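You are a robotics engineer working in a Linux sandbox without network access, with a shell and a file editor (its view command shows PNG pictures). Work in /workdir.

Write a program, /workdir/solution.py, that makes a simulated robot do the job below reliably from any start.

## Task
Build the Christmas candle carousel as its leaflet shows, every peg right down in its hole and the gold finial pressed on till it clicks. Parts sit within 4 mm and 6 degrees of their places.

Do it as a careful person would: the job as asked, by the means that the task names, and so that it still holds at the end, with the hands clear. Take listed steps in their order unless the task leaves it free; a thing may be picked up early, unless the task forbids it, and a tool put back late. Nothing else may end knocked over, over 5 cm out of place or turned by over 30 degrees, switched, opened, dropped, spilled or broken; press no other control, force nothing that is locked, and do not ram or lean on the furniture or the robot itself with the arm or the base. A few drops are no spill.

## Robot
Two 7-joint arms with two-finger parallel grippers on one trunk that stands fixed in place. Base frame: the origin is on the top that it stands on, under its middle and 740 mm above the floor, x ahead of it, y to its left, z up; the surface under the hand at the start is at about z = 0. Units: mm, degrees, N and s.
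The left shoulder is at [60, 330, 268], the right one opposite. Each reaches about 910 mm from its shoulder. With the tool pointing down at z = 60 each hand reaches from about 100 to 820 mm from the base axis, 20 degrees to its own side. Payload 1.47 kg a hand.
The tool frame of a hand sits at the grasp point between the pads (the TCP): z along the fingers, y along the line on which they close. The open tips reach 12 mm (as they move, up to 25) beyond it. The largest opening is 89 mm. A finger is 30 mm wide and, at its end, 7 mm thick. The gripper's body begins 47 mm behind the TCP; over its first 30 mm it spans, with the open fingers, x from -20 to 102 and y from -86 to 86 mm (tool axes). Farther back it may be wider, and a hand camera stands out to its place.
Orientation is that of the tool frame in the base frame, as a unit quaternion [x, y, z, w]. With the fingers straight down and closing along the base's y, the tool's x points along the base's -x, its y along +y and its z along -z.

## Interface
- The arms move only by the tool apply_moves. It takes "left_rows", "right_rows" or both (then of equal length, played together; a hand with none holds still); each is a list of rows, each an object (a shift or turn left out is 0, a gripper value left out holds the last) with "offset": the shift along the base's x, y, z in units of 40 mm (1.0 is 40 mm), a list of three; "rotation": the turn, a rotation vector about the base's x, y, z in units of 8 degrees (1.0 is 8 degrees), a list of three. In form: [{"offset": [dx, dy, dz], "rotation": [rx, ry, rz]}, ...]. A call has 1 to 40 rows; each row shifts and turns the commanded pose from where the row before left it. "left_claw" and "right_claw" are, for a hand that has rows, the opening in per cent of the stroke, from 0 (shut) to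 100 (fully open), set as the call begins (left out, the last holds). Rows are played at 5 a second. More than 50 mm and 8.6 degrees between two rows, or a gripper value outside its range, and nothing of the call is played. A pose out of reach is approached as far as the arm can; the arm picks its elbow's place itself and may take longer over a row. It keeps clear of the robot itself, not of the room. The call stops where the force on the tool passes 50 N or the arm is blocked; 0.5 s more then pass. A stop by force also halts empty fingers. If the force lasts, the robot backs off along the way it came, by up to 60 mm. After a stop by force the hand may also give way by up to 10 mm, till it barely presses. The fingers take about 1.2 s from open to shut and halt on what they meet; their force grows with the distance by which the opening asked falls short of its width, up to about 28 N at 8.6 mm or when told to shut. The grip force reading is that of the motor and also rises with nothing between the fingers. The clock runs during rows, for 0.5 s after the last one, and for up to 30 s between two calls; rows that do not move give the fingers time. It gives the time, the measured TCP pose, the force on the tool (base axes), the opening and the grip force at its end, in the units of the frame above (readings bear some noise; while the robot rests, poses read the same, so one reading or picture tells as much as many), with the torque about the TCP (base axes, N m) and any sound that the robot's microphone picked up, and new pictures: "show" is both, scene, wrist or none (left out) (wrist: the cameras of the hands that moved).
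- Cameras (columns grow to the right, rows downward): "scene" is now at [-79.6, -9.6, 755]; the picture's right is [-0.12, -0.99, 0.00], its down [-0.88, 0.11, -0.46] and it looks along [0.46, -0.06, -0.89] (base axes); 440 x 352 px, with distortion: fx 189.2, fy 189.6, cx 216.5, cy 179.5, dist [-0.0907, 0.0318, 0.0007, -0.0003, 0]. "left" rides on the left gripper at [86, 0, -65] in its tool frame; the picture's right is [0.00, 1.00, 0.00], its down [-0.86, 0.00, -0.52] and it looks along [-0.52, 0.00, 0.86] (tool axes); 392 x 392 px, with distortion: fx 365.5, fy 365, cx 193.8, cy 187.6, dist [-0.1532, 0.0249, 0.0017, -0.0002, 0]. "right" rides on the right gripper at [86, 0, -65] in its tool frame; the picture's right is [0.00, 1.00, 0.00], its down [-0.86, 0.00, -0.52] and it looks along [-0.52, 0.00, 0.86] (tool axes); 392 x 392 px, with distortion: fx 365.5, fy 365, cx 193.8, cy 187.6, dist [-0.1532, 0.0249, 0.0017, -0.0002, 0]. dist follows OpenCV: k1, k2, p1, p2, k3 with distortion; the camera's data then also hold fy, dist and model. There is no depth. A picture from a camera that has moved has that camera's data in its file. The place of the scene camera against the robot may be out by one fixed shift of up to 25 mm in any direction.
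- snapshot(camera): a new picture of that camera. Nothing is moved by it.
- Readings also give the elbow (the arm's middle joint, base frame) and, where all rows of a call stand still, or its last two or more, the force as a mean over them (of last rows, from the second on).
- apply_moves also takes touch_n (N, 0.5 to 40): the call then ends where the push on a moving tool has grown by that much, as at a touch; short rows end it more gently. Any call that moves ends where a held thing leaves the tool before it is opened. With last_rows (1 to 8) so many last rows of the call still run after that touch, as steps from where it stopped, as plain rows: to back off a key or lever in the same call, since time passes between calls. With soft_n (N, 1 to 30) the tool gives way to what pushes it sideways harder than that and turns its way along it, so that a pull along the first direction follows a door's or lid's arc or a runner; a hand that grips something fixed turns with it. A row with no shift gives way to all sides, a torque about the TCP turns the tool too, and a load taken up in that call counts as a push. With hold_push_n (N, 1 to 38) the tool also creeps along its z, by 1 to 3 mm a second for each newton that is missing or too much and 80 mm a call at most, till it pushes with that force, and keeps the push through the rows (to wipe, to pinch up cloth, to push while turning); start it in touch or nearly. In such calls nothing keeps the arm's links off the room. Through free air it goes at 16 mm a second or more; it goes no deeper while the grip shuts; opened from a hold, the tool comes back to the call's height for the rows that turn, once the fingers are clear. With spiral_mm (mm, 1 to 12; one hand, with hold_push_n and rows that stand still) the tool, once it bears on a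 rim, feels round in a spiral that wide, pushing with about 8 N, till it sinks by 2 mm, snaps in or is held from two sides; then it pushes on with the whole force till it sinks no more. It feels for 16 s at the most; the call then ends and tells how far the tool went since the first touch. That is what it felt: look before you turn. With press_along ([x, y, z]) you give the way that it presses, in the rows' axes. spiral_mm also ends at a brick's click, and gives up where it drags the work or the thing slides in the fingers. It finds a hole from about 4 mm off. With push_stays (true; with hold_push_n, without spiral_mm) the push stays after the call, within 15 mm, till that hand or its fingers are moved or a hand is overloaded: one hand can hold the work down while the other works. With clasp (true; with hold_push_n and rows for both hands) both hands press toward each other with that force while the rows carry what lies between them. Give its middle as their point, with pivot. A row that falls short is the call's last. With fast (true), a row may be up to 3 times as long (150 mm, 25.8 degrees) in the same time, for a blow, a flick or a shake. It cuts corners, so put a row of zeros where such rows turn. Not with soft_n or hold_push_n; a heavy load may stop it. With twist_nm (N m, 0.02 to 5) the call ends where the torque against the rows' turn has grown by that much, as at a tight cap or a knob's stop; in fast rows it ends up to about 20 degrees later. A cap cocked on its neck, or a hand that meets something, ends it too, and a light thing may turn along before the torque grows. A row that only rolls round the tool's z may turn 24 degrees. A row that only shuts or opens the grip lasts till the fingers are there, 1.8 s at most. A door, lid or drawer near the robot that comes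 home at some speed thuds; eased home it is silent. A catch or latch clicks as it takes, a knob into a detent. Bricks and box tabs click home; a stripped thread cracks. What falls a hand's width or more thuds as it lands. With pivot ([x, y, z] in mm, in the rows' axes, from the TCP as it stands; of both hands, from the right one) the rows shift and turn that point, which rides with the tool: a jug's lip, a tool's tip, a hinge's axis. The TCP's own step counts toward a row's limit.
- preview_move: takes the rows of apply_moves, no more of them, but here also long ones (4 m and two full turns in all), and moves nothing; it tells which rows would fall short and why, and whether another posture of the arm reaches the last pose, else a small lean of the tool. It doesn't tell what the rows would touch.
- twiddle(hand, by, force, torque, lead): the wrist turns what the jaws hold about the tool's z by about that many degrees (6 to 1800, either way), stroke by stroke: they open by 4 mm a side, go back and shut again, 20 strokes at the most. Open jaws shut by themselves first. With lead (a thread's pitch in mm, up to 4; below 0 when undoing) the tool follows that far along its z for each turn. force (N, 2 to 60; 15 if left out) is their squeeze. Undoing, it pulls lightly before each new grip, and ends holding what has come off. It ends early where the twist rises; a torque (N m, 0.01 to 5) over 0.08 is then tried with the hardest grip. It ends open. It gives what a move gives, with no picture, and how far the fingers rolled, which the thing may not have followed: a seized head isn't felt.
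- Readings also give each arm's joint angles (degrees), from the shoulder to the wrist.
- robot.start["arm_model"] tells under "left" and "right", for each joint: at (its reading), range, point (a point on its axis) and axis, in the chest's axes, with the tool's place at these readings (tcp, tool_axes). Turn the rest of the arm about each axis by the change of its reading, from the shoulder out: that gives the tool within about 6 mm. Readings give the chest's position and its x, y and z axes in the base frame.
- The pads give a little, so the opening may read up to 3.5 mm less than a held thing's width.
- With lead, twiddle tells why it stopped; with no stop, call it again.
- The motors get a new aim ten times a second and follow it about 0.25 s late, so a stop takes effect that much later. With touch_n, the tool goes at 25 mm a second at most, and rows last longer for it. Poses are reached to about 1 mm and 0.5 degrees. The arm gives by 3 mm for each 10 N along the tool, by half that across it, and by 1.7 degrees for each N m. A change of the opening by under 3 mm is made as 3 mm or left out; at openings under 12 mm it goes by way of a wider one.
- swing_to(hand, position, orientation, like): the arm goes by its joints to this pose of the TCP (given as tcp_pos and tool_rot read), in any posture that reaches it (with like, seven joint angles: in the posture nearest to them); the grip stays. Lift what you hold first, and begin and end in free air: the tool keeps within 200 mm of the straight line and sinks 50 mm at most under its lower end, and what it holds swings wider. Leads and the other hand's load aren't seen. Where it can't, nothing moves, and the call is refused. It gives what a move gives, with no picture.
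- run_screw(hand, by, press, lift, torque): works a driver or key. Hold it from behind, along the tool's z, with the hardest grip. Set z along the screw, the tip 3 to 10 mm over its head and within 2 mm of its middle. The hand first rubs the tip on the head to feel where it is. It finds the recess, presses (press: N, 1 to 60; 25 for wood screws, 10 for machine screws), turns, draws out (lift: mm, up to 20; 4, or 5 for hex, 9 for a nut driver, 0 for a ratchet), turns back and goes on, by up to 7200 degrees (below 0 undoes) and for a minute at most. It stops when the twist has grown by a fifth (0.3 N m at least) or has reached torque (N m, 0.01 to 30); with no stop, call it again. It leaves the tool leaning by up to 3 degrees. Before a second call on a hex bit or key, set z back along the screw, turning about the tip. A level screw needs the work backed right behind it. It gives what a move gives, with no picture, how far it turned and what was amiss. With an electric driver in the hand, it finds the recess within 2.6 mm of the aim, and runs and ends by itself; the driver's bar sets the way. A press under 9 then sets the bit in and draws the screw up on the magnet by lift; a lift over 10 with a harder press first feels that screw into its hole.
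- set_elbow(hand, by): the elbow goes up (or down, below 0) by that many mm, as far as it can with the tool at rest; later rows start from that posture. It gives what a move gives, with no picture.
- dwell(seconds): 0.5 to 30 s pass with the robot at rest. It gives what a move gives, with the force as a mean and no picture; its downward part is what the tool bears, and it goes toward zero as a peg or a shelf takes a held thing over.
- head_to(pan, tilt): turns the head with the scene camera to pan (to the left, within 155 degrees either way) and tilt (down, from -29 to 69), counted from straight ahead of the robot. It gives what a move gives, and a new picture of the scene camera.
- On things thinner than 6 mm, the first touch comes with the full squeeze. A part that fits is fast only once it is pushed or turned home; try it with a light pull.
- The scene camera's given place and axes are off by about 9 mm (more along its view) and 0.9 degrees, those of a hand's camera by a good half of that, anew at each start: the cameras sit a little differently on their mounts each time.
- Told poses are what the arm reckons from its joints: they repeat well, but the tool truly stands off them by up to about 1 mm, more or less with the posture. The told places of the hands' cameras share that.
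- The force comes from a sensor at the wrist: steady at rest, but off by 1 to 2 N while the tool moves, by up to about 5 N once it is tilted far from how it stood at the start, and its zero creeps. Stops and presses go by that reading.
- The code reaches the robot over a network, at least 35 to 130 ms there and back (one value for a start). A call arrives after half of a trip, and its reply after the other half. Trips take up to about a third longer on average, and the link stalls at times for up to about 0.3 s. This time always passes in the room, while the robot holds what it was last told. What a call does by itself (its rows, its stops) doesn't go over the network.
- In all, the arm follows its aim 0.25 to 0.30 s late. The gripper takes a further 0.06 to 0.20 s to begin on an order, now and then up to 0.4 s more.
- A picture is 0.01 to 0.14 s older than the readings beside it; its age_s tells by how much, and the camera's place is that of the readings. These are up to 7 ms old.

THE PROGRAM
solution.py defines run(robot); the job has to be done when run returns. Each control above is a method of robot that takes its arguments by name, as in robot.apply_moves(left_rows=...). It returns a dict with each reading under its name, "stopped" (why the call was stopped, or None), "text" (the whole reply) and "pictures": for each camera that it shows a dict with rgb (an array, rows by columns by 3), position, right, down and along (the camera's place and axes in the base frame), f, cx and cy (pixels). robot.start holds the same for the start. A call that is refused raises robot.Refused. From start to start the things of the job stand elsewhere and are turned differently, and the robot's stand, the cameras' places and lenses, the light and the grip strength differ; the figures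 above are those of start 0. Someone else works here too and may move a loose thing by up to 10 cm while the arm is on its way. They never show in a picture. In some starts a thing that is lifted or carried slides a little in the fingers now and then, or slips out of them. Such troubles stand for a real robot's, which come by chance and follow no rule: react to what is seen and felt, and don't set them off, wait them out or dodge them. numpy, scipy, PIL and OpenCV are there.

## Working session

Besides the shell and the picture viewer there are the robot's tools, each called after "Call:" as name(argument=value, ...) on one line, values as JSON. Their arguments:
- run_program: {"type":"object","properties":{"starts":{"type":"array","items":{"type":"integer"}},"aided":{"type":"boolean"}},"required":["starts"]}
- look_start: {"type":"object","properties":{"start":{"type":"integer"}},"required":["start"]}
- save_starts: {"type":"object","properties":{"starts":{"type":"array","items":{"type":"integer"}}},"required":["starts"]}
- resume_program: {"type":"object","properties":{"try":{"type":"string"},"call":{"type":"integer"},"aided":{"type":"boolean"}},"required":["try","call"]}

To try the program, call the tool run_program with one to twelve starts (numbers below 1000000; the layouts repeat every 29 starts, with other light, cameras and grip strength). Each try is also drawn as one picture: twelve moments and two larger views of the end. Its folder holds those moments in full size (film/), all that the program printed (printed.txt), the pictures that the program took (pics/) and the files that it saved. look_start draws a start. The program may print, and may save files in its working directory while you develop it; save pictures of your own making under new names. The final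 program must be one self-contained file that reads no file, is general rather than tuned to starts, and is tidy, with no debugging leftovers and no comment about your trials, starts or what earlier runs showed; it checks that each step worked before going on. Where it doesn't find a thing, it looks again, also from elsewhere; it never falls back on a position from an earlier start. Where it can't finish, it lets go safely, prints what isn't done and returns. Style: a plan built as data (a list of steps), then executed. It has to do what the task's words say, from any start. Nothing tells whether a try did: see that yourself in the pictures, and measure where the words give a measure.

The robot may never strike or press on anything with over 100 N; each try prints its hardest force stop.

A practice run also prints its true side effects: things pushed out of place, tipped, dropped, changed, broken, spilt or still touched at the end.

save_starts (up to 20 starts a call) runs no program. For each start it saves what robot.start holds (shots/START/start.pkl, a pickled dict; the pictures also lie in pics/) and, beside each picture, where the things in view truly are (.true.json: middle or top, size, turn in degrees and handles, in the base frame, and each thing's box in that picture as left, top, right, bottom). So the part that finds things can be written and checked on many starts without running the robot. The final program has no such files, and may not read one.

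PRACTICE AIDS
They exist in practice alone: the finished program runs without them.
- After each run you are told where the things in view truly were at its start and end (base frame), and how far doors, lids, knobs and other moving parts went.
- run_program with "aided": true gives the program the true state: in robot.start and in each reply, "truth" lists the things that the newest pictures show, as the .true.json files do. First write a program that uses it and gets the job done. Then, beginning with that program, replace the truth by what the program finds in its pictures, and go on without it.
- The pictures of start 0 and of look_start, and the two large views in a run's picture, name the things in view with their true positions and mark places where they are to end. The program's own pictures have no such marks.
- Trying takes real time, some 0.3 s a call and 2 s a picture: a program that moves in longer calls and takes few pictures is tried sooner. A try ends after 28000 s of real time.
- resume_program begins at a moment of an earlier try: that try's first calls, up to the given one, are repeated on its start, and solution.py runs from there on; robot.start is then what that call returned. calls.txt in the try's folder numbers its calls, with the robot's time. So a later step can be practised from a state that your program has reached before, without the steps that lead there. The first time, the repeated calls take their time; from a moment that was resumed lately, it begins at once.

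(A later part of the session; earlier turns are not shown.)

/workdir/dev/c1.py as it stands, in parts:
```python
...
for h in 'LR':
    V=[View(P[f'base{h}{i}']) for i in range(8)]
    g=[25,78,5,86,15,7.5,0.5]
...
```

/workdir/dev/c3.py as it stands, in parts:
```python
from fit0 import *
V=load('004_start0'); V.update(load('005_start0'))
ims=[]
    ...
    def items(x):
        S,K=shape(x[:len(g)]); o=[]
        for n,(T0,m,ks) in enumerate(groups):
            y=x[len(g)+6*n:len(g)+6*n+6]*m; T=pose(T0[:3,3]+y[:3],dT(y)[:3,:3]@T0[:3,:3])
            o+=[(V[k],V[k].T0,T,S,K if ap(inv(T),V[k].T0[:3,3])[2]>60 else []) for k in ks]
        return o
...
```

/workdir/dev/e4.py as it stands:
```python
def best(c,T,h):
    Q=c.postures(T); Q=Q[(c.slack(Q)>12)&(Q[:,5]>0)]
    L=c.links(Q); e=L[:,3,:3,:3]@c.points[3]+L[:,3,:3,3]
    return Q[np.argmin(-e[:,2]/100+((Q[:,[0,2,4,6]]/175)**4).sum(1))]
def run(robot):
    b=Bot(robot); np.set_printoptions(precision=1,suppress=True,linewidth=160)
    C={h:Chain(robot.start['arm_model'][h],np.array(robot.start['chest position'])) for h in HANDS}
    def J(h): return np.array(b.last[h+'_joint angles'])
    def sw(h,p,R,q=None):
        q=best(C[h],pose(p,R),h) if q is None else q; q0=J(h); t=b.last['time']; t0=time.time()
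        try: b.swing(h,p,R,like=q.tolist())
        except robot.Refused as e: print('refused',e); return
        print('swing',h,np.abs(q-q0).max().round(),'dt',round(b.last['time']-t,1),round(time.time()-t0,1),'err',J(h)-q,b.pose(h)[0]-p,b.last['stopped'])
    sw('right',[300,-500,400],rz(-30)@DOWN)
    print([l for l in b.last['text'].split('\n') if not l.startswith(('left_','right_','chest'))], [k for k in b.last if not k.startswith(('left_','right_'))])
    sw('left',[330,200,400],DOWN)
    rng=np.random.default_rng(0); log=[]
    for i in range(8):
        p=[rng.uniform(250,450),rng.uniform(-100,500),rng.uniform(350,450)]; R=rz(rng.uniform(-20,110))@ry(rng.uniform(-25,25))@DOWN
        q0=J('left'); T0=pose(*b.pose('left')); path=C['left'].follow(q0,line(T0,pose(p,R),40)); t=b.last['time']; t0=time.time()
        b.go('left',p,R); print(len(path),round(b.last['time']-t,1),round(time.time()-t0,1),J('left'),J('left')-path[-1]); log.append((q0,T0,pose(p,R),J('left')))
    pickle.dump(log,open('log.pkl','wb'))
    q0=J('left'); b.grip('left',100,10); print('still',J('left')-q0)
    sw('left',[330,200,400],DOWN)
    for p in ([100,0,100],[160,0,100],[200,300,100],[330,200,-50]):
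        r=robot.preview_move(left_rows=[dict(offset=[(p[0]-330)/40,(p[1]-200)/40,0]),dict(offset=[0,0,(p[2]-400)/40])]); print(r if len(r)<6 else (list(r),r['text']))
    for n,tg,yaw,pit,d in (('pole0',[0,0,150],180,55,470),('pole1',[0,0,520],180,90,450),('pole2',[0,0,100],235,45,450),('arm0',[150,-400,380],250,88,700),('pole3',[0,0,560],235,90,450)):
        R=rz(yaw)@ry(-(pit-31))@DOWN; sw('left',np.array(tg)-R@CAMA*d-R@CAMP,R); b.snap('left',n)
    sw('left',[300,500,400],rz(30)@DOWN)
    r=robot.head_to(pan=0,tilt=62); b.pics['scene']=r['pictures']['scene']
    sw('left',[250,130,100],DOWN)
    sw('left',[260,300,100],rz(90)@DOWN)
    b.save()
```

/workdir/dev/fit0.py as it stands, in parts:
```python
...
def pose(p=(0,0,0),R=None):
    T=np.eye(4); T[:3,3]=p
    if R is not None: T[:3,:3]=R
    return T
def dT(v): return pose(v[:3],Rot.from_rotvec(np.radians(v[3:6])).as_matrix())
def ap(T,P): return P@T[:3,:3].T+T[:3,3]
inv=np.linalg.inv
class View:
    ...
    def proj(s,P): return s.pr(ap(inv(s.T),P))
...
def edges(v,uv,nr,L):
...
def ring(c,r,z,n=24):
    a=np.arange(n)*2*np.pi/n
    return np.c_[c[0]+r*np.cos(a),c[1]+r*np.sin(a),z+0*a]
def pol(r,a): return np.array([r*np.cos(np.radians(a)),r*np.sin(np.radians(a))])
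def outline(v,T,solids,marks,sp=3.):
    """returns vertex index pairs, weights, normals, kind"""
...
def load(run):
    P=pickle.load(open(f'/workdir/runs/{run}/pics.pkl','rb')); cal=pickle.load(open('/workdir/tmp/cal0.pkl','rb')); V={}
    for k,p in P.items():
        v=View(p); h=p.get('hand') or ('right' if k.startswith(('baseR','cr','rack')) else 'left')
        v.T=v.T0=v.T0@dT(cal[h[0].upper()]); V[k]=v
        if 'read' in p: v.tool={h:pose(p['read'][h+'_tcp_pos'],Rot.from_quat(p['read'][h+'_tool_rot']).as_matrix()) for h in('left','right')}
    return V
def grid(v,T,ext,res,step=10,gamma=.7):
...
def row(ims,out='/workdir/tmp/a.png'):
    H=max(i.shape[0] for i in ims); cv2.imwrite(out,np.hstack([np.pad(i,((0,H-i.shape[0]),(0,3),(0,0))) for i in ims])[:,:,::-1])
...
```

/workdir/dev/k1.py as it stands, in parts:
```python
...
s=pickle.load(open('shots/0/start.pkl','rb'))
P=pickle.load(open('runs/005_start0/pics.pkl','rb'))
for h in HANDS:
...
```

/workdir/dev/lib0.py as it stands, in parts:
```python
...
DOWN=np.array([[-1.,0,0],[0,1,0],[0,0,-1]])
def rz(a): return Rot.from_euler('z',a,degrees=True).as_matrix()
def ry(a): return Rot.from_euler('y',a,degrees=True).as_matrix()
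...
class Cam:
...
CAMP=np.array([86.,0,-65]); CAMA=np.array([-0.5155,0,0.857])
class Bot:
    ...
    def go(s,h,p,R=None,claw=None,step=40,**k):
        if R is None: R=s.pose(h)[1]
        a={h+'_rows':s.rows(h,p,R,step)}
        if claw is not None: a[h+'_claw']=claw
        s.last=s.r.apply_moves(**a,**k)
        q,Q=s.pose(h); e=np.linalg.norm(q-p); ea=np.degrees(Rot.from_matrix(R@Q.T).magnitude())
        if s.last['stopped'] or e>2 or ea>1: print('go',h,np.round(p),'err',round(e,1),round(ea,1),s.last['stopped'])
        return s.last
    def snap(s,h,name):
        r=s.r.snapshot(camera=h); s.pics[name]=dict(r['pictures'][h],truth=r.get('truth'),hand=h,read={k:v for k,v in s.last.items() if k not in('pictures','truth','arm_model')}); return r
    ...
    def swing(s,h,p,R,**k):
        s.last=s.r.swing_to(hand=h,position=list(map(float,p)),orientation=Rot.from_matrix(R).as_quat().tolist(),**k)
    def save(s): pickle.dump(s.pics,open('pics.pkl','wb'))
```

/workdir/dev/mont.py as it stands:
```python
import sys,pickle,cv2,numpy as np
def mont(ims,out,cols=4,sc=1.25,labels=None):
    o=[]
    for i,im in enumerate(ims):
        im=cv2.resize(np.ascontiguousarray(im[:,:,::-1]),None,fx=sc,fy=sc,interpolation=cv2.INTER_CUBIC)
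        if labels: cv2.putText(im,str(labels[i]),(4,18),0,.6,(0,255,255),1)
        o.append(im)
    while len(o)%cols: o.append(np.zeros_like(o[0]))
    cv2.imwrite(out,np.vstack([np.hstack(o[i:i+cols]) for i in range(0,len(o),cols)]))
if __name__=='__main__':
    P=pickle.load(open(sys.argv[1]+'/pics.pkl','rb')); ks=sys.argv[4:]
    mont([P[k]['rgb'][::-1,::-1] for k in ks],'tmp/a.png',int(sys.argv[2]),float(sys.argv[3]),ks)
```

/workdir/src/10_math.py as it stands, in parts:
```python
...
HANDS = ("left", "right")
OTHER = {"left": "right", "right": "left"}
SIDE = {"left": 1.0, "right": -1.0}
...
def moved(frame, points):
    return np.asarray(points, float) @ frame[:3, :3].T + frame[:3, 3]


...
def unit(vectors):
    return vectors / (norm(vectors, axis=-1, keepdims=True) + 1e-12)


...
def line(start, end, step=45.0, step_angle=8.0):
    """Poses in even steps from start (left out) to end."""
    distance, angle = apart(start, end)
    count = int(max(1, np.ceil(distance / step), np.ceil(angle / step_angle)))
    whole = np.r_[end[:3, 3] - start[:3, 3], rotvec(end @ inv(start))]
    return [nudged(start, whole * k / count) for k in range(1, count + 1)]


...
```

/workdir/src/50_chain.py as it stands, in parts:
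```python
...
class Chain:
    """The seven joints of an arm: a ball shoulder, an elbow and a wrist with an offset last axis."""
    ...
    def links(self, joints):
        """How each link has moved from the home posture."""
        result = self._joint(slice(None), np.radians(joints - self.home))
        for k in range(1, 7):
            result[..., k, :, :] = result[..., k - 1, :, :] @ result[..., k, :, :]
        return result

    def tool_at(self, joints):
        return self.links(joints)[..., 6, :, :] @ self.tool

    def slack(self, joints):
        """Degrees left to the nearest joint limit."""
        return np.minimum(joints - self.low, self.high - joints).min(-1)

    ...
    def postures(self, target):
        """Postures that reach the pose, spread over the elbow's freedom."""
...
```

Call:
run_program(starts=[0], aided=true)

```text
start 0: the program crashed; ended at 15 s after 5 calls; force stops 0; side effects: none; picture: runs/006_start0/film.png
truly, at the start (base frame, mm): carousel base middle [311.0, -123.0, 21.0], turned -91.0 degrees; round turntable middle [184.0, 81.0, 17.0], turned -72.0 degrees; toadstool middle [146.0, -92.0, 25.0], turned -112.0 degrees; fir tree middle [177.0, -278.0, 32.0], turned -31.0 degrees; fir tree middle [577.0, -220.0, 32.0], turned 21.0 degrees; turned pillar middle [252.0, -271.0, 79.0], turned -89.0 degrees; turned pillar middle [322.0, -269.0, 79.0], turned -89.0 degrees; turned pillar middle [392.0, -267.0, 79.0], turned -89.0 degrees; candle middle [383.0, -320.0, 46.0], turned -89.0 degrees; candle middle [433.0, -319.0, 46.0], turned -89.0 degrees; candle middle [483.0, -317.0, 46.0], turned -89.0 degrees; three-cornered crown middle [519.0, -474.0, 13.0], turned 149.0 degrees; long spindle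 middle [462.0, -266.0, 95.0], turned -89.0 degrees; fan hub middle [255.0, 213.0, 12.0], turned 169.0 degrees; fan vane middle [314.0, 371.0, 8.0], turned -107.0 degrees; fan vane middle [419.0, 239.0, 28.0], turned 0.0 degrees
truly, at the end (base frame, mm): carousel base middle [311.0, -123.0, 21.0], turned -91.0 degrees; round turntable middle [184.0, 81.0, 17.0], turned -72.0 degrees; toadstool middle [146.0, -92.0, 25.0], turned -112.0 degrees; fir tree middle [177.0, -278.0, 32.0], turned -31.0 degrees; fir tree middle [577.0, -220.0, 32.0], turned 21.0 degrees; turned pillar middle [252.0, -271.0, 79.0], turned -89.0 degrees; turned pillar middle [322.0, -269.0, 79.0], turned -89.0 degrees; turned pillar middle [392.0, -267.0, 79.0], turned -89.0 degrees; candle middle [383.0, -320.0, 46.0], turned -89.0 degrees; candle middle [433.0, -319.0, 46.0], turned -89.0 degrees; candle middle [483.0, -317.0, 46.0], turned -89.0 degrees; three-cornered crown middle [519.0, -474.0, 13.0], turned 149.0 degrees; long spindle middle [462.0, -266.0, 95.0], turned -89.0 degrees; fan hub middle [255.0, 213.0, 12.0], turned 169.0 degrees; fan vane middle [314.0, 371.0, 8.0], turned -107.0 degrees; fan vane middle [419.0, 239.0, 28.0], turned 0.0 degrees
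swing right 298.0 dt 6.6 3.6 err [ 1.4  0.5 -0.7 -0.1 -0.7 -0.1  0.9] [ 0.3  0.1 -0.2] None
['time: 6.6', 'head pan, tilt: [-6.9, 62.7]'] ['stopped', 'text', 'time', 'chest position', 'chest axes', 'head pan, tilt', 'truth', 'pictures']
swing left 18.0 dt 1.2 0.9 err [-0.9 -0.1  0.6  0.1  0.2 -0.2 -0.2] [0.  0.6 1. ] None
4 1.5 0.8 [  61.8    1.6  -25.1   93.1    5.6  100.8 -161.1] [-1.9  0.6  1.9 -0.4  0.1  0.4 -0.2]
9 2.5 1.2 [  42.    -8.1  -39.2   91.8   13.2  107.1 -123.1] [-2.4  0.4  1.8 -0.1  0.5  0.2 -0.4]
go left [413. -98. 436.] err 35.0 6.3 None
Traceback (most recent call last):
  File "solution.py", line 271, in run
    b.go('left',p,R); print(len(path),round(b.last['time']-t,1),round(time.time()-t0,1),J('left'),J('left')-path[-1]); log.append((q0,T0,pose(p,R),J('left')))
                            ~~~^^^^^^
TypeError: object of type 'NoneType' has no len()
```

```bash
cd /workdir; d=$(ls -d runs/*|tail -1); head -c 2500 $d/printed.txt; python3 dev/mont.py $d 5 1 pole0 pole1 pole2 pole3 arm0
```

```text
swing right 298.0 dt 6.6 3.6 err [ 1.4  0.5 -0.7 -0.1 -0.7 -0.1  0.9] [ 0.3  0.1 -0.2] None
['time: 6.6', 'head pan, tilt: [-6.9, 62.7]'] ['stopped', 'text', 'time', 'chest position', 'chest axes', 'head pan, tilt', 'truth', 'pictures']
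swing left 18.0 dt 1.2 0.9 err [-0.9 -0.1  0.6  0.1  0.2 -0.2 -0.2] [0.  0.6 1. ] None
4 1.5 0.8 [  61.8    1.6  -25.1   93.1    5.6  100.8 -161.1] [-1.9  0.6  1.9 -0.4  0.1  0.4 -0.2]
9 2.5 1.2 [  42.    -8.1  -39.2   91.8   13.2  107.1 -123.1] [-2.4  0.4  1.8 -0.1  0.5  0.2 -0.4]
go left [413. -98. 436.] err 35.0 6.3 None
Traceback (most recent call last):
  File "solution.py", line 271, in run
    b.go('left',p,R); print(len(path),round(b.last['time']-t,1),round(time.time()-t0,1),J('left'),J('left')-path[-1]); log.append((q0,T0,pose(p,R),J('left')))
                            ~~~^^^^^^
TypeError: object of type 'NoneType' has no len()Traceback (most recent call last):
  File "/workdir/dev/mont.py", line 11, in <module>
    P=pickle.load(open(sys.argv[1]+'/pics.pkl','rb')); ks=sys.argv[4:]
                  ~~~~^^^^^^^^^^^^^^^^^^^^^^^^^^^^^^
FileNotFoundError: [Errno 2] No such file or directory: 'runs/006_start0/pics.pkl'
```

View /workdir/tmp/a.png

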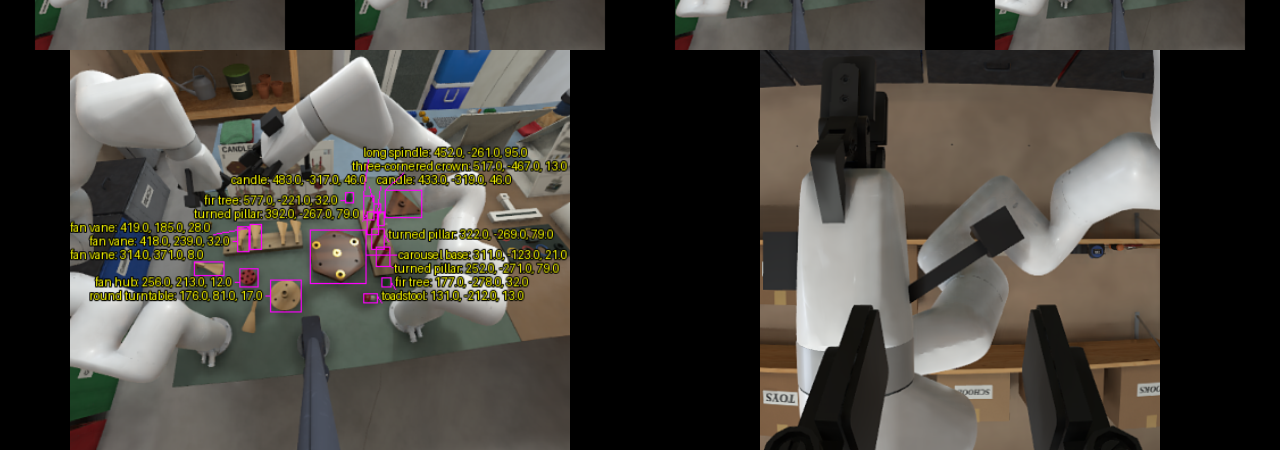

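```bash
cd /workdir; python3 - <<'EOF'
s=open('dev/e4.py').read()
s=s.replace("        b.go('left',p,R); print","        if path is None: continue\n        b.go('left',p,R); print").replace("rng.uniform(350,450)","rng.uniform(330,380)").replace("range(8)","range(11)")
s=s.replace("Q=Q[(c.slack(Q)>12)&(Q[:,5]>0)]","Q=Q[(c.slack(Q)>8)&(Q[:,5]>0)]\n    if not len(Q): return None")
s=s.replace("q0=J(h); t=b.last['time']; t0=time.time()\n        try","q0=J(h); t=b.last['time']; t0=time.time()\n        if q is None: print('no ik',p); return\n        try")
s=s.replace("    print([l for l in","    0 and print([l for l in")
open('dev/e4.py','w').write(s)
EOF
cat src/10_math.py src/50_chain.py dev/lib0.py dev/e4.py > solution.py
```

```text
(no output)
```

Call:
run_program(starts=[0], aided=true)

```text
start 0: the program ran to its end; ended at 70 s after 32 calls; force stops 0; side effects: none; picture: runs/007_start0/film.png
truly, at the start (base frame, mm): carousel base middle [311.0, -123.0, 21.0], turned -91.0 degrees; round turntable middle [184.0, 81.0, 17.0], turned -72.0 degrees; toadstool middle [146.0, -92.0, 25.0], turned -112.0 degrees; fir tree middle [177.0, -278.0, 32.0], turned -31.0 degrees; fir tree middle [577.0, -220.0, 32.0], turned 21.0 degrees; turned pillar middle [252.0, -271.0, 79.0], turned -89.0 degrees; turned pillar middle [322.0, -269.0, 79.0], turned -89.0 degrees; turned pillar middle [392.0, -267.0, 79.0], turned -89.0 degrees; candle middle [383.0, -320.0, 46.0], turned -89.0 degrees; candle middle [433.0, -319.0, 46.0], turned -89.0 degrees; candle middle [483.0, -317.0, 46.0], turned -89.0 degrees; three-cornered crown middle [519.0, -474.0, 13.0], turned 149.0 degrees; long spindle middle [462.0, -266.0, 95.0], turned -89.0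 degrees; fan hub middle [255.0, 213.0, 12.0], turned 169.0 degrees; fan vane middle [314.0, 371.0, 8.0], turned -107.0 degrees; fan vane middle [419.0, 239.0, 28.0], turned 0.0 degrees
truly, at the end (base frame, mm): carousel base middle [311.0, -123.0, 21.0], turned -91.0 degrees; round turntable middle [184.0, 81.0, 17.0], turned -72.0 degrees; toadstool middle [146.0, -92.0, 25.0], turned -112.0 degrees; fir tree middle [177.0, -278.0, 32.0], turned -31.0 degrees; fir tree middle [577.0, -220.0, 32.0], turned 21.0 degrees; turned pillar middle [252.0, -271.0, 79.0], turned -89.0 degrees; turned pillar middle [322.0, -269.0, 79.0], turned -89.0 degrees; turned pillar middle [392.0, -267.0, 79.0], turned -89.0 degrees; candle middle [383.0, -320.0, 46.0], turned -89.0 degrees; candle middle [433.0, -319.0, 46.0], turned -89.0 degrees; candle middle [483.0, -317.0, 46.0], turned -89.0 degrees; three-cornered crown middle [519.0, -474.0, 13.0], turned 149.0 degrees; long spindle middle [462.0, -266.0, 95.0], turned -89.0 degrees; fan hub middle [255.0, 213.0, 12.0], turned 169.0 degrees; fan vane middle [314.0, 371.0, 8.0], turned -107.0 degrees; fan vane middle [419.0, 239.0, 28.0], turned 0.0 degrees
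 'tilt': 0, 'foot_top_z': [0.0, 50.0]}, {'name': 'fir tree', 'centre': [177.0, -278.0, 32.0], 'size': [28.0, 28.0, 64.0], 'yaw': -31.0, 'tilt': 0, 'foot_top_z': [0.0, 64.0]}, {'name': 'fir tree', 'centre': [577.0, -220.0, 32.0], 'size': [28.0, 28.0, 64.0], 'yaw': 21.0, 'tilt': 0, 'foot_top_z': [0.0, 64.0]}, {'name': 'turned pillar', 'centre': [252.0, -271.0, 79.0], 'size': [17.0, 17.0, 143.0], 'yaw': -89.0, 'tilt': 0, 'foot_top_z': [7.0, 150.0]}, {'name': 'turned pillar', 'centre': [322.0, -269.0, 79.0], 'size': [17.0, 17.0, 143.0], 'yaw': -89.0, 'tilt': 0, 'foot_top_z': [7.0, 150.0]}, {'name': 'turned pillar', 'centre': [392.0, -267.0, 79.0], 'size': [17.0, 17.0, 143.0], 'yaw': -89.0, 'tilt': 0, 'foot_top_z': [7.0, 150.0]}, {'name': 'candle', 'centre': [383.0, -320.0, 46.0], 'size': [14.0, 14.0, 80.0], 'yaw': -89.0, 'tilt': 0, 'foot_top_z': [6.0, 86.0]}, {'name': 'candle', 'centre': [433.0, -319.0, 46.0], 'size': [14.0, 14.0, 80.0], 'yaw': -89.0, 'tilt': 0, 'foot_top_z': [6.0, 86.0]}, {'name': 'candle', 'centre': [483.0, -317.0, 46.0], 'size': [14.0, 14.0, 80.0], 'yaw': -89.0, 'tilt': 0, 'foot_top_z': [6.0, 86.0]}, {'name': 'three-cornered crown', 'centre': [519.0, -474.0, 13.0], 'size': [165.0, 147.0, 26.0], 'yaw': 149.0, 'tilt': 0, 'foot_top_z': [0.0, 26.0]}, {'name': 'long spindle', 'centre': [462.0, -266.0, 95.0], 'size': [12.0, 12.0, 178.0], 'yaw': -89.0, 'tilt': 0, 'foot_top_z': [6.0, 184.0]}, {'name': 'fan hub', 'centre': [255.0, 213.0, 12.0], 'size': [58.0, 58.0, 24.0], 'yaw': 169.0, 'tilt': 0, 'foot_top_z': [0.0, 24.0]}, {'name': 'fan vane', 'centre': [314.0, 371.0, 8.0], 'size': [107.0, 43.0, 40.0], 'yaw': -107.0, 'tilt': 31, 'foot_top_z': [-32.0, 47.0]}, {'name': 'fan vane', 'centre': [419.0, 239.0, 28.0], 'size': [107.0, 43.0, 40.0], 'yaw': 0.0, 'tilt': 0, 'foot_top_z':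 [8.0, 48.0]}], 'pictures': {}}
swing left 188.0 dt 5.1 2.5 err [10.1  0.2 -9.7 -0.  -0.2 -0.2  0.3] [ 0.5 -1.  -0.1] None
no ik [350.  -0. 560.]
swing left 63.0 dt 2.4 1.5 err [-2.3 -0.2  0.8 -0.   0.9  0.6 -1.7] [-0.1 -0.5 -0.3] None
swing left 44.0 dt 1.9 1.0 err [ 1.   0.3 -0.6 -0.3 -0.3 -0.2  0.3] [ 0.7 -1.  -0. ] None
swing left 54.0 dt 2.9 1.5 err [ 1.4 -0.1 -0.8  0.2  0.1 -0.4  0.7] [ 0.3 -0.6 -0. ] None
swing left 97.0 dt 2.9 1.6 err [ 0.5  0.1 -0.4  0.2 -0.  -0.2  0.3] [ 0.   0.3 -0.6] None
swing left 284.0 dt 7.6 3.7 err [-0.6  0.2  0.7  0.   0.4 -0.4 -0.4] [ 0.3 -0.6 -0.3] None
swing left 88.0 dt 2.5 1.6 err [-2.6  3.6  1.8  0.3  2.3 -3.8 -2.1] [ 0.2 -0.2 -0.1] None
```

```bash
cd /workdir; d=$(ls -d runs/*|tail -1); head -c 1500 $d/printed.txt; python3 -c "
import pickle;print(*[k for k in pickle.load(open('$d/pics.pkl','rb')) if k!='scene'])" | xargs python3 dev/mont.py $d 5 1
```

```text
swing right 298.0 dt 6.7 3.6 err [ 2.   0.4 -1.1  0.2 -0.9 -0.3  1.1] [ 0.   0.2 -0.4] None
swing left 18.0 dt 1.3 0.9 err [-0.8  0.   0.4 -0.   0.4 -0.1 -0.2] [-0.3  0.1  0.5] None
5 1.7 0.9 [  62.1    0.7  -25.1   97.5    5.1   97.  -161.4] [-1.7  0.3  1.7 -0.3 -0.2  0.3 -0.4]
9 2.5 1.3 [  42.   -11.5  -38.2  103.9   11.    97.4 -123.5] [-2.3  0.2  1.9  0.1  0.4 -0.  -0. ]
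10 2.9 1.7 [  57.9   32.2  -19.8   48.3   16.1  110.6 -151.5] [ 0.8 -0.2 -1.3  0.3  0.4 -0.3 -0.6]
14 4.2 2.2 [  39.9  -63.1  -28.3  133.1  -28.7  102.3 -142.6] [-1.8  1.   0.6  0.2  0.7 -0.9 -0.9]
12 3.9 2.2 [ 41.2 -17.6  14.2 113.    9.4  81.2 -62.1] [ 0.2 -0.5 -0.2  0.6  0.1 -0.3  0. ]
go left [327. 498. 379.] err 2.2 0.4 None
14 4.2 2.3 [  29.9  -40.6  -41.7  114.5  -19.   100.7 -117.7] [ 1.  -1.  -0.1  0.2 -0.4  0.3  0.8]
go left [388. 133. 337.] err 2.3 0.3 None
10 3.5 2.0 [ 39.2 -19.   -7.8 118.1  -1.3  80.7 -74.1] [-1.   0.2  0.4 -0.2  0.2  0.3 -0.5]
4 2.3 1.2 [ 35.1 -31.9  -1.2 121.1  -5.5  95.6 -44.7] [ 1.3 -0.1 -0.9 -0.1 -0.1  0.1  0.5]
10 2.6 1.6 [  51.4  -19.8   -8.2  115.8   -8.2   81.8 -111.5] [-1.1  0.3  1.1  0.1  0.1 -0.3 -0.1]
5 1.8 1.0 [  48.2   13.6  -16.9   77.    11.   105.5 -156.1] [-1.6 -0.   1.6 -0.2  0.2  0.3  0.3]
4 2.3 1.2 [  54.2  -11.2  -11.1  106.5   -6.7   77.6 -148.3] [-1.3  0.1  1.2 -0.2  0.1  0.2 -0.3]
still [0. 0. 0. 0. 0. 0. 0.]
swing left 24.0 dt 2.0 1.1 err [-0.7  0.5  0.4 -0.2  0.3  0.  -0.3] [ 0.4 -0.7  0. ] None
{'stopped': None, 'text': "left hand would fall shor
```

```bash
cd /workdir; d=$(ls -d runs/*|tail -1); grep "^{'stopped" $d/printed.txt | sed "s/'truth.*//"; cat > dev/c4.py <<'EOF'
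from fit0 import *
V=load('007_start0')
XZ=lambda y:pose([0,y,0],np.array([[1,0,0],[0,0,-1],[0,1,0.]])); YZ=lambda x:pose([x,0,0],np.array([[0,0,1],[1,0,0],[0,1,0.]]))
row([grid(V['pole0'],YZ(20),(-120,120,-40,480),1.2,40),grid(V['pole2'],XZ(0),(-160,120,-60,400),1.2,40),grid(V['pole3'],XZ(0),(-220,120,300,860),1.2,40),grid(V['pole2'],pose(),(-160,120,-120,120),1.2,40),cv2.resize(V['arm0'].p['rgb'][::-1,::-1],None,fx=1.5,fy=1.5)])
EOF
python3 dev/c4.py
```

```text
{'stopped': None, 'text': "left hand would fall short: row 2 (row 2: the arm would meet the robot's body; short by 20.0 mm and 0.0 degrees; no clear posture reaches the last pose from here; it does with the tool turned by [-11.0, 11.0, 0.0] degrees about the base axes)", 'left hand would fall short': "row 2 (row 2: the arm would meet the robot's body; short by 20.0 mm and 0.0 degrees; no clear posture reaches the last pose from here; it does with the tool turned by [-11.0, 11.0, 0.0] degrees about the base axes)", 
{'stopped': None, 'text': 'every row is in reach', 'every row is in reach': '', 
{'stopped': None, 'text': "left hand would fall short: row 2 (row 2: the arm would meet the robot's body; short by 152.0 mm and 0.0 degrees; no clear posture reaches the last pose from here; it does with the tool turned by [-21.0, 21.0, 0.0] degrees about the base axes)", 'left hand would fall short': "row 2 (row 2: the arm would meet the robot's body; short by 152.0 mm and 0.0 degrees; no clear posture reaches the last pose from here; it does with the tool turned by [-21.0, 21.0, 0.0] degrees about the base axes)", 
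{'stopped': None, 'text': 'every row is in reach', 'every row is in reach': '', 
```

View /workdir/tmp/a.png

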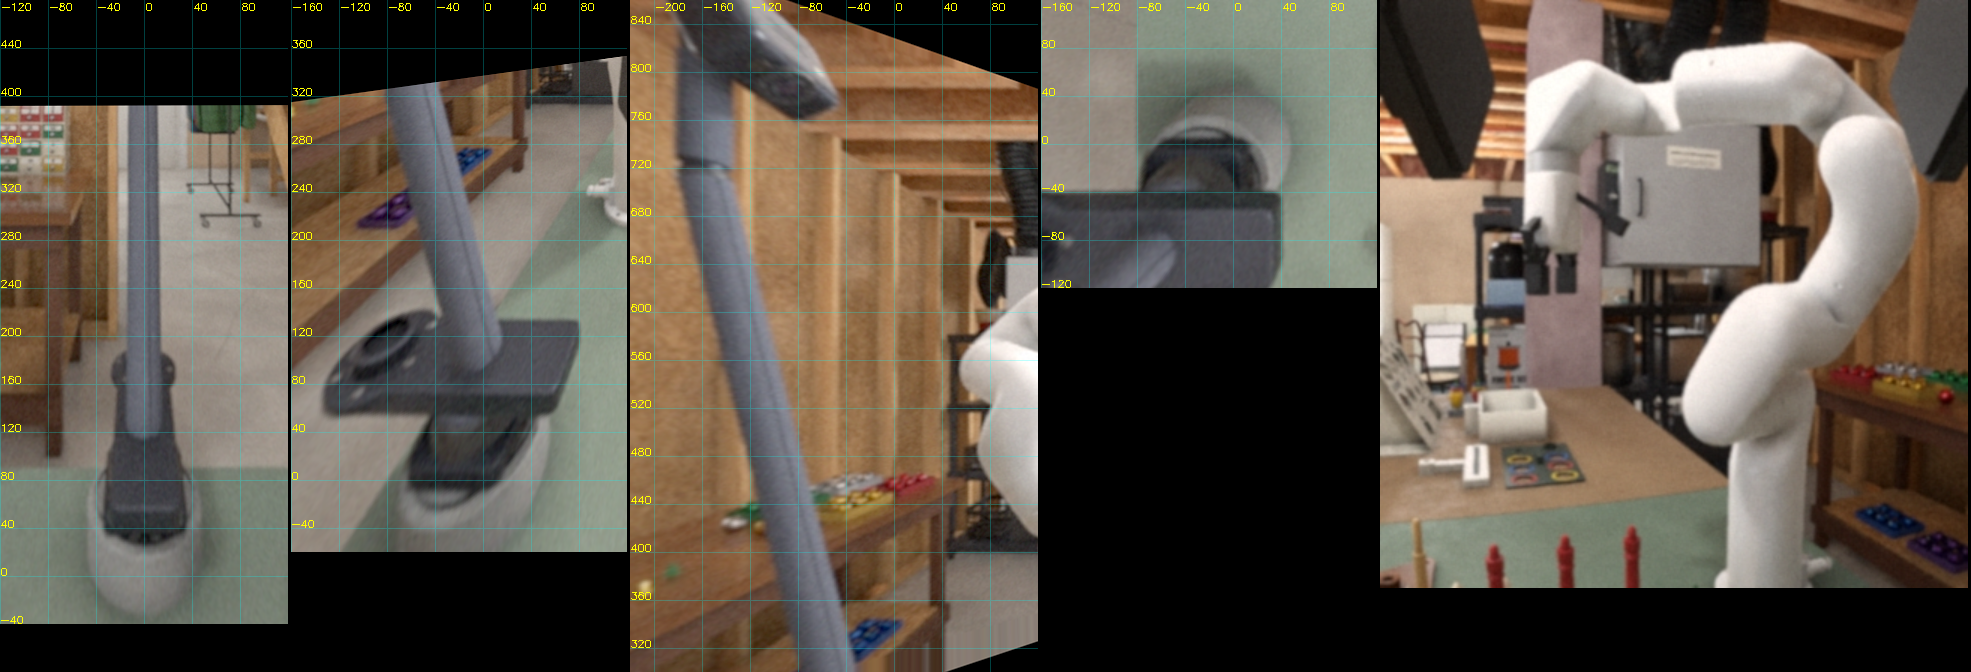

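```bash
cd /workdir
cat > dev/c5.py <<'EOF'
from fit0 import *
V=load('004_start0'); cal=pickle.load(open('tmp/cal0.pkl','rb'))
def base(g): return [ring(pol(78,90+120*k),g[0],26) for k in range(3)]+[ring(pol(86,30+120*k),r,26+g[3],48) for k in range(3) for r in g[1:3]]
for h in 'LR':
    vs=[V[f'base{h}{i}'] for i in range(8)]; M=[]; g=[5.6,16.4,7.7,.7]
    for v in vs:
        i,j,w,uv,nr,k=outline(v,pose([310,-122.4,-.5],rz(-90.5)),[],base(g)); off,G=edges(v,uv,nr,3); M.append((i,j,w,uv+nr*off[:,None],nr))
    for free in ([0,0,0,0,0],[1,0,0,0,0],[1,1,0,0,0],[1,1,1,1,0],[1,1,1,1,1]):
        def res(x):
            r=[]; l=x[13:]*free
            for v,(i,j,w,q,nr) in zip(vs,M):
                C=ap(inv(v.T0@dT(x))@pose([x[6],x[7],l[4]],rz(x[8])),np.vstack(base(x[9:13]))); C=C[i]*(1-w)+C[j]*w; n=C[:,:2]/C[:,2:]
                u=n*(1+l[0]/100+l[1]/100*(n*n).sum(1,keepdims=True))*v.f+v.c+l[2:4]; r.append(((u-q)*nr).sum(1))
            return np.concatenate(r+[x[13:]*.01])
        s=least_squares(res,[0]*6+[310,-122.4,-90.5]+g+[0]*5,loss='cauchy',f_scale=.4); print(h,round(s.cost,1),s.x)
for r in('005_start0','007_start0'):
    P=load(r)
    for h in('left','right'):
        A=[inv(v.tool[h])@View(v.p).T0 for v in P.values() if v.p.get('hand')==h]
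        if A: A=np.array([np.r_[T[:3,3],Rot.from_matrix(T[:3,:3]@A[0][:3,:3].T).as_rotvec(degrees=True)] for T in A]); print(h,A.mean(0),A.std(0))
EOF
python3 dev/c5.py
```

```text
L 53.3 [   0.26    0.2    -1.69    0.02   -0.04    0.1   310.23 -122.53  -90.67    5.59   16.53    7.72    0.5     0.      0.      0.      0.      0.  ]
L 53.3 [   0.26    0.2    -1.7     0.02   -0.04    0.1   310.23 -122.53  -90.67    5.59   16.53    7.72    0.5     0.      0.      0.      0.      0.  ]
L 53.0 [   0.25    0.34   -2.05    0.05   -0.04    0.09  310.23 -122.54  -90.66    5.58   16.5     7.71    0.48   -0.07    2.3     0.      0.      0.  ]
L 51.5 [   0.03    0.1    -0.47    0.37   -0.08    0.07  310.22 -122.52  -90.63    5.58   16.53    7.71    0.53   -0.5     1.11   -0.51   -2.41    0.  ]
L 50.8 [  -0.03   -0.05   -1.2     0.28   -0.1     0.07  310.21 -122.51  -90.63    5.58   16.53    7.71    0.67   -0.22    1.28   -0.71   -1.89   -0.27]
R 52.0 [  -0.68    0.52   -2.45    0.05    0.12   -0.26  309.61 -122.22  -90.03    5.85   16.44    7.96    0.27    0.      0.      0.      0.      0.  ]
R 52.0 [  -0.68    0.51   -2.97    0.05    0.12   -0.26  309.61 -122.22  -90.03    5.85   16.44    7.96    0.26    0.17    0.      0.      0.      0.  ]
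R 51.8 [  -0.63    0.57   -3.4     0.06    0.11   -0.24  309.61 -122.22  -90.04    5.84   16.42    7.95    0.23    0.17    2.04    0.      0.      0.  ]
R 51.7 [  -0.76    0.57   -3.1     0.11   -0.01   -0.22  309.61 -122.22  -90.06    5.84   16.42    7.95    0.25    0.07    2.13   -0.9    -0.32    0.  ]
R 47.3 [  -0.25    0.11   -4.92   -0.11    0.01   -0.05  309.59 -122.23  -90.25    5.84   16.41    7.94    0.68    0.79    2.65   -0.26    0.85   -0.92]
left [ 86.64  -0.63 -64.96   0.03  -0.05   0.03] [0.13 0.17 0.12 0.06 0.05 0.05]
right [ 86.88   0.99 -63.61   0.06   0.08  -0.04] [0.14 0.38 0.31 0.05 0.12 0.13]
left [ 86.35  -0.44 -64.96  -0.04   0.11   0.01] [0.18 0.21 0.22 0.12 0.1  0.06]
```

```bash
cd /workdir
cat > dev/k2.py <<'EOF'
from fit0 import *
V=load('007_start0'); V.update(load('005_start0'))
exec(open('src/10_math.py').read()+open('src/50_chain.py').read())
B=[(-1,0,0,-235,56),(-1,0,0,-185,54),(-1,0,0,-135,54),(0,0,0,-85,54),(0,0,0,-40,54),(0,0,0,0,55),
(1,0,60,0,54),(1,0,55,55,54),(1,0,25,105,54),(1,0,0,150,50),(2,0,0,200,50),(2,25,0,250,50),(2,52,0,293,50),
(3,52,-50,293,46),(3,20,-50,330,46),(3,-15,-20,375,50),(3,-25,0,420,46),(3,-25,0,465,46),(4,-25,0,510,44),(4,-25,20,555,44),(4,-25,48,595,34),(4,-25,48,635,34),
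(5,-25,0,635,36),(5,-60,0,640,46),(5,-101,0,630,42),(5,-101,0,670,43),(5,-101,0,710,43)]
def ov(im,c,s,read,hs,sc):
    im=cv2.resize(im,None,fx=sc,fy=sc,interpolation=cv2.INTER_CUBIC)
    for h in hs:
        ch=Chain(s['arm_model'][h],np.array(s['chest position'])); L=ch.links(np.array(read[h+'_joint angles']))@inv(ch.links(np.zeros(7)))
        for l,x,y,z,r in B:
            p=ch.points[0]+[x,y,z]; p=p if l<0 else moved(L[l],p); d=unit(p-c.o); a=unit(np.cross(d,[.3,.2,1])); b=np.cross(d,a); t=np.linspace(0,6.28,30)[:,None]
            if d@c.R[2]<.5: continue
            cv2.polylines(im,[(c.proj(p+r*(a*np.cos(t)+b*np.sin(t)))*sc).astype(np.int32)],True,[(255,0,0),(0,0,255),(0,160,0)][l%3],1)
    return im
s=pickle.load(open('shots/0/start.pkl','rb')); ims=[]
for k,h in(('arm0','right'),('g0','right'),('hubB','left')): p=V[k].p; ims.append(ov(p['rgb'],Cam(p),s,p['read'],[h],1.3)[::-1,::-1])
ims.append(ov(s['pictures']['scene']['rgb'],Cam(s['pictures']['scene']),s,s,HANDS,1.3))
row(ims)
EOF
python3 dev/k2.py
```

```text
(no output)
```

View /workdir/tmp/a.png

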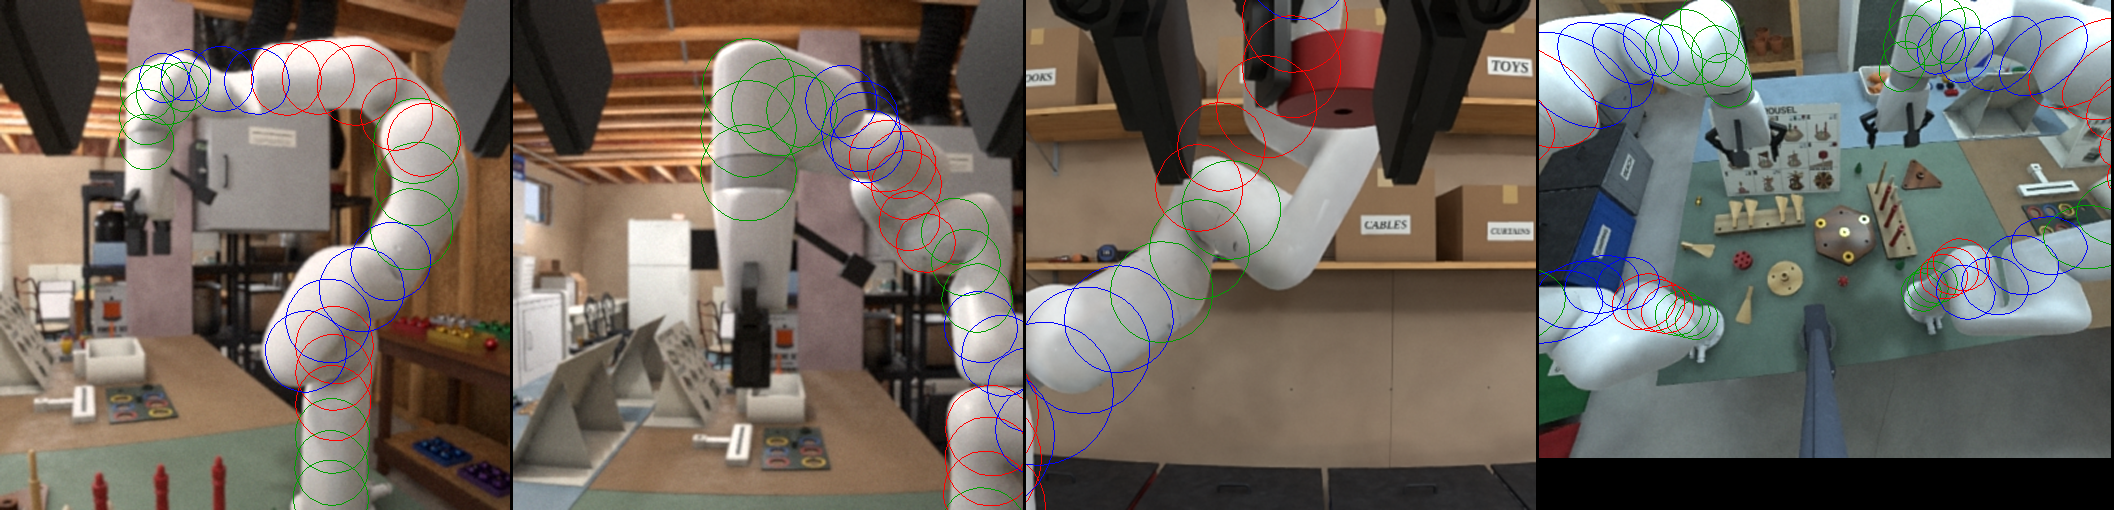

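```bash
cd /workdir; cat > dev/k3.py <<'EOF'
from fit0 import *
V=load('007_start0'); V.update(load('005_start0'))
exec(open('src/10_math.py').read()+open('src/50_chain.py').read())
obs=[]
def notarm(rgb):
    f=cv2.GaussianBlur(rgb.astype(np.float32),(0,0),.8); g=f.mean(2); w=np.median(f[g>np.percentile(g,88)],axis=0); f=f/w
    return ((f.max(2)-f.min(2))/(f.max(2)+.02)>.17)|(f.mean(2)<.33)
for i in range(20):
    s=pickle.load(open(f'shots/{i}/start.pkl','rb')); p=s['pictures']['scene']
    for h in HANDS: obs.append((h,s,s,Cam(p),notarm(p['rgb']),1))
s=pickle.load(open('shots/0/start.pkl','rb'))
for k,v in V.items():
    if k in('arm0','g0','g1','g3','g6') or k[-1] in 'AB':
        f=cv2.GaussianBlur(v.p['rgb'].astype(np.float32),(0,0),1); m=((f.max(2)-f.min(2))/f.max(2)>.25)&(f.max(2)>70)
        if k[-1] in 'AB': m[:,150:240]=0
        if not k.startswith(('tt','vane','hub')): obs.append((OTHER[v.p['hand']],s,v.p['read'],Cam(v.p),m,2))
ims=[]
for hs in(['left'],['right']):
  rowi=[]
  for l,zc in((0,-30),(1,60),(2,230),(3,380),(4,560),(5,640)):
    g=np.mgrid[-140:141:5,-180:181:5,zc-140:zc+141:5].transpose(1,2,3,0); P=g.reshape(-1,3); cnt=np.zeros(len(P))
    for h,s,read,c,m,w in obs:
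        if h not in hs: continue
        ch=Chain(s['arm_model'][h],np.array(s['chest position'])); L=ch.links(np.array(read[h+'_joint angles']))@inv(ch.links(np.zeros(7)))
        W=moved(L[l],P+ch.points[0]); ok=unit(W-c.o)@c.R[2]>(.55 if c.K[0,0]<200 else .78); uv=np.round(c.proj(W[ok])).astype(int); ins=(uv>=0).all(1)&(uv<m.shape[::-1]).all(1)
        cnt[np.flatnonzero(ok)[ins]]+=m[uv[ins,1],uv[ins,0]]*w
    cnt=cnt.reshape(g.shape[:3])
    a=cnt[20:36].min(0).T[::-1] if l not in (2,) else cnt[26:42].min(0).T[::-1]
    im=cv2.resize((255*np.exp(-a/2)).astype(np.uint8),None,fx=4,fy=4,interpolation=0); im=np.dstack([im]*3)
    for y in range(-150,151,50): cv2.line(im,(int((y+182)*.8),0),(int((y+182)*.8),999),(255,0,0),1); cv2.putText(im,str(y),(int((y+182)*.8),10),0,.35,(0,200,0))
    for z in range((zc-100)//50*50,zc+141,50): u=int((zc+142-z)*.8); cv2.line(im,(0,u),(999,u),(255,0,0),1); cv2.putText(im,str(z),(0,u),0,.35,(0,200,0))
    rowi.append(im)
  ims.append(np.hstack(rowi))
row([np.vstack(ims)])
EOF
python3 dev/k3.py
```

```text
(no output)
```

View /workdir/tmp/a.png

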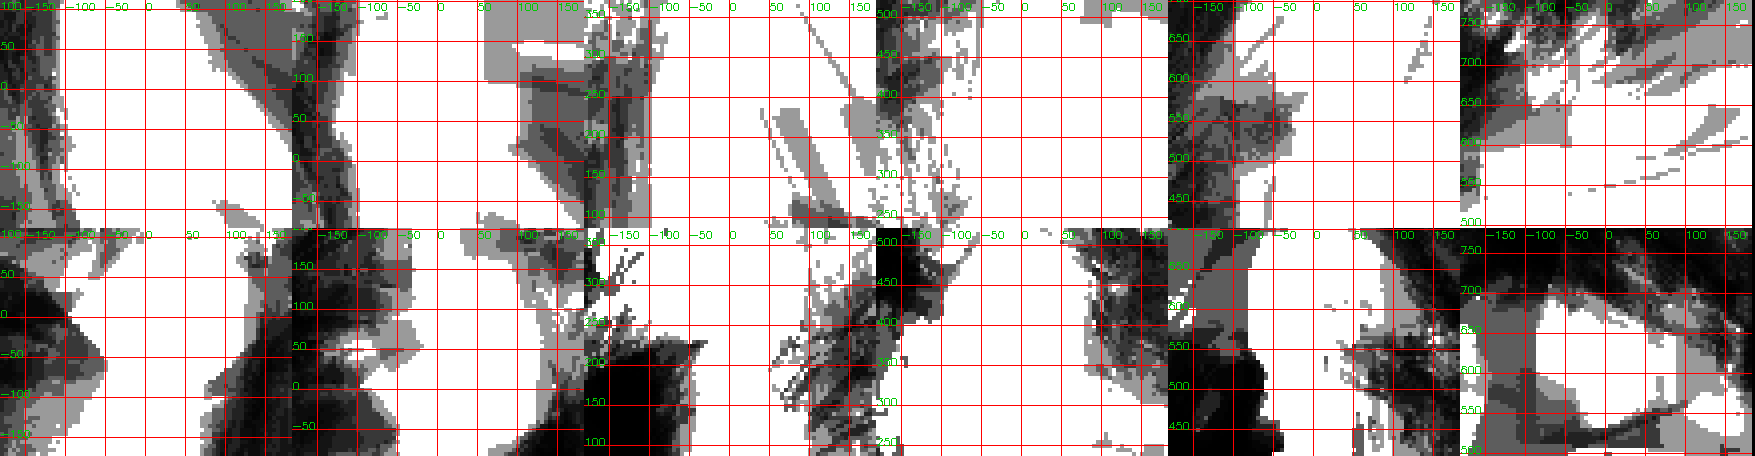

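```bash
cd /workdir; cat > dev/e5.py <<'EOF'
def best(c,T,q0):
    Q=c.postures(T); Q=Q[(c.slack(Q)>8)&(Q[:,5]>0)&(np.abs(Q[:,2])<100)]
    if not len(Q): return None
    L=c.links(Q); e=L[:,3,:3,:3]@c.points[3]+L[:,3,:3,3]
    return Q[np.argmin(-e[:,2]/100+((Q[:,[0,2,4,6]]/175)**4).sum(1)+np.abs(Q-q0).max(1)/200)]
def run(robot):
    b=Bot(robot); np.set_printoptions(precision=1,suppress=True,linewidth=160)
    C={h:Chain(robot.start['arm_model'][h],np.array(robot.start['chest position'])) for h in HANDS}
    def J(h): return np.array(b.last[h+'_joint angles'])
    def sw(h,p,R,q=None):
        q=best(C[h],pose(p,R),J(h)) if q is None else q
        if q is None: print('no ik',p); return
        try: b.swing(h,p,R,like=list(map(float,q)))
        except robot.Refused as e: print('refused',e); return
        if b.last['stopped']: print(b.last['stopped'])
        return True
    def view(h,n,tg,d,yaw,pit):
        R=rz(yaw)@ry(-(pit-31))@DOWN
        if sw(h,np.array(tg)-R@CAMA*d-R@CAMP,R): b.snap(h,n)
    park=lambda h:sw(h,[290,470*SIDE[h],430],rz(30*SIDE[h])@DOWN)
    B=np.array(robot.start['truth'][0]['centre']); by=B[1]
    for h in HANDS:
        p=b.pose(h)[0]; b.go(h,[min(p[0],380),p[1],420],DOWN)
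    for h in sorted(HANDS,key=lambda h:-b.pose(h)[0][1]*SIDE[h]): park(h)
    r=robot.head_to(pan=0,tilt=64); b.pics['scene']=dict(r['pictures']['scene'],hand='scene',read={k:v for k,v in r.items() if k not in('pictures','truth')})
    for h in HANDS:
        s=SIDE[h]; H=h[0].upper()
        view(h,H+'s0',[190,570*s,0],520,40*s,8)
        view(h,H+'s1',[420,by+(380 if s>0 else -330),0],540,10*s,15)
        view(h,H+'s2',[420,by+(110 if s>0 else -80),0],540,0,15)
        view(h,H+'s3',[190,130*s,0],520,0,-5)
        for i,(yaw,z) in enumerate(((-20,250),(70,250),(160,250))):
            if sw(h,[B[0],B[1],z+10],rz(yaw*s)@DOWN): b.snap(h,f'{H}c{i}')
        view(h,H+'c3',B,420,60*s,31)
        park(h)
    if by==-123:
        for h in HANDS:
            o=OTHER[h]; s=SIDE[h]
            for n,q in (('a',[90,0,0,25,0,30,0]),('b',[0,0,0,25,0,30,0])):
                T=C[h].tool_at(np.array(q,float)); sw(h,T[:3,3],T[:3,:3],q)
                view(o,f'arm{h}{n}',[60,330*s,520],950,97*s,90)
            park(o); park(h)
    b.save()
EOF
cat src/10_math.py src/50_chain.py dev/lib0.py dev/e5.py > solution.py
```

```text
(no output)
```

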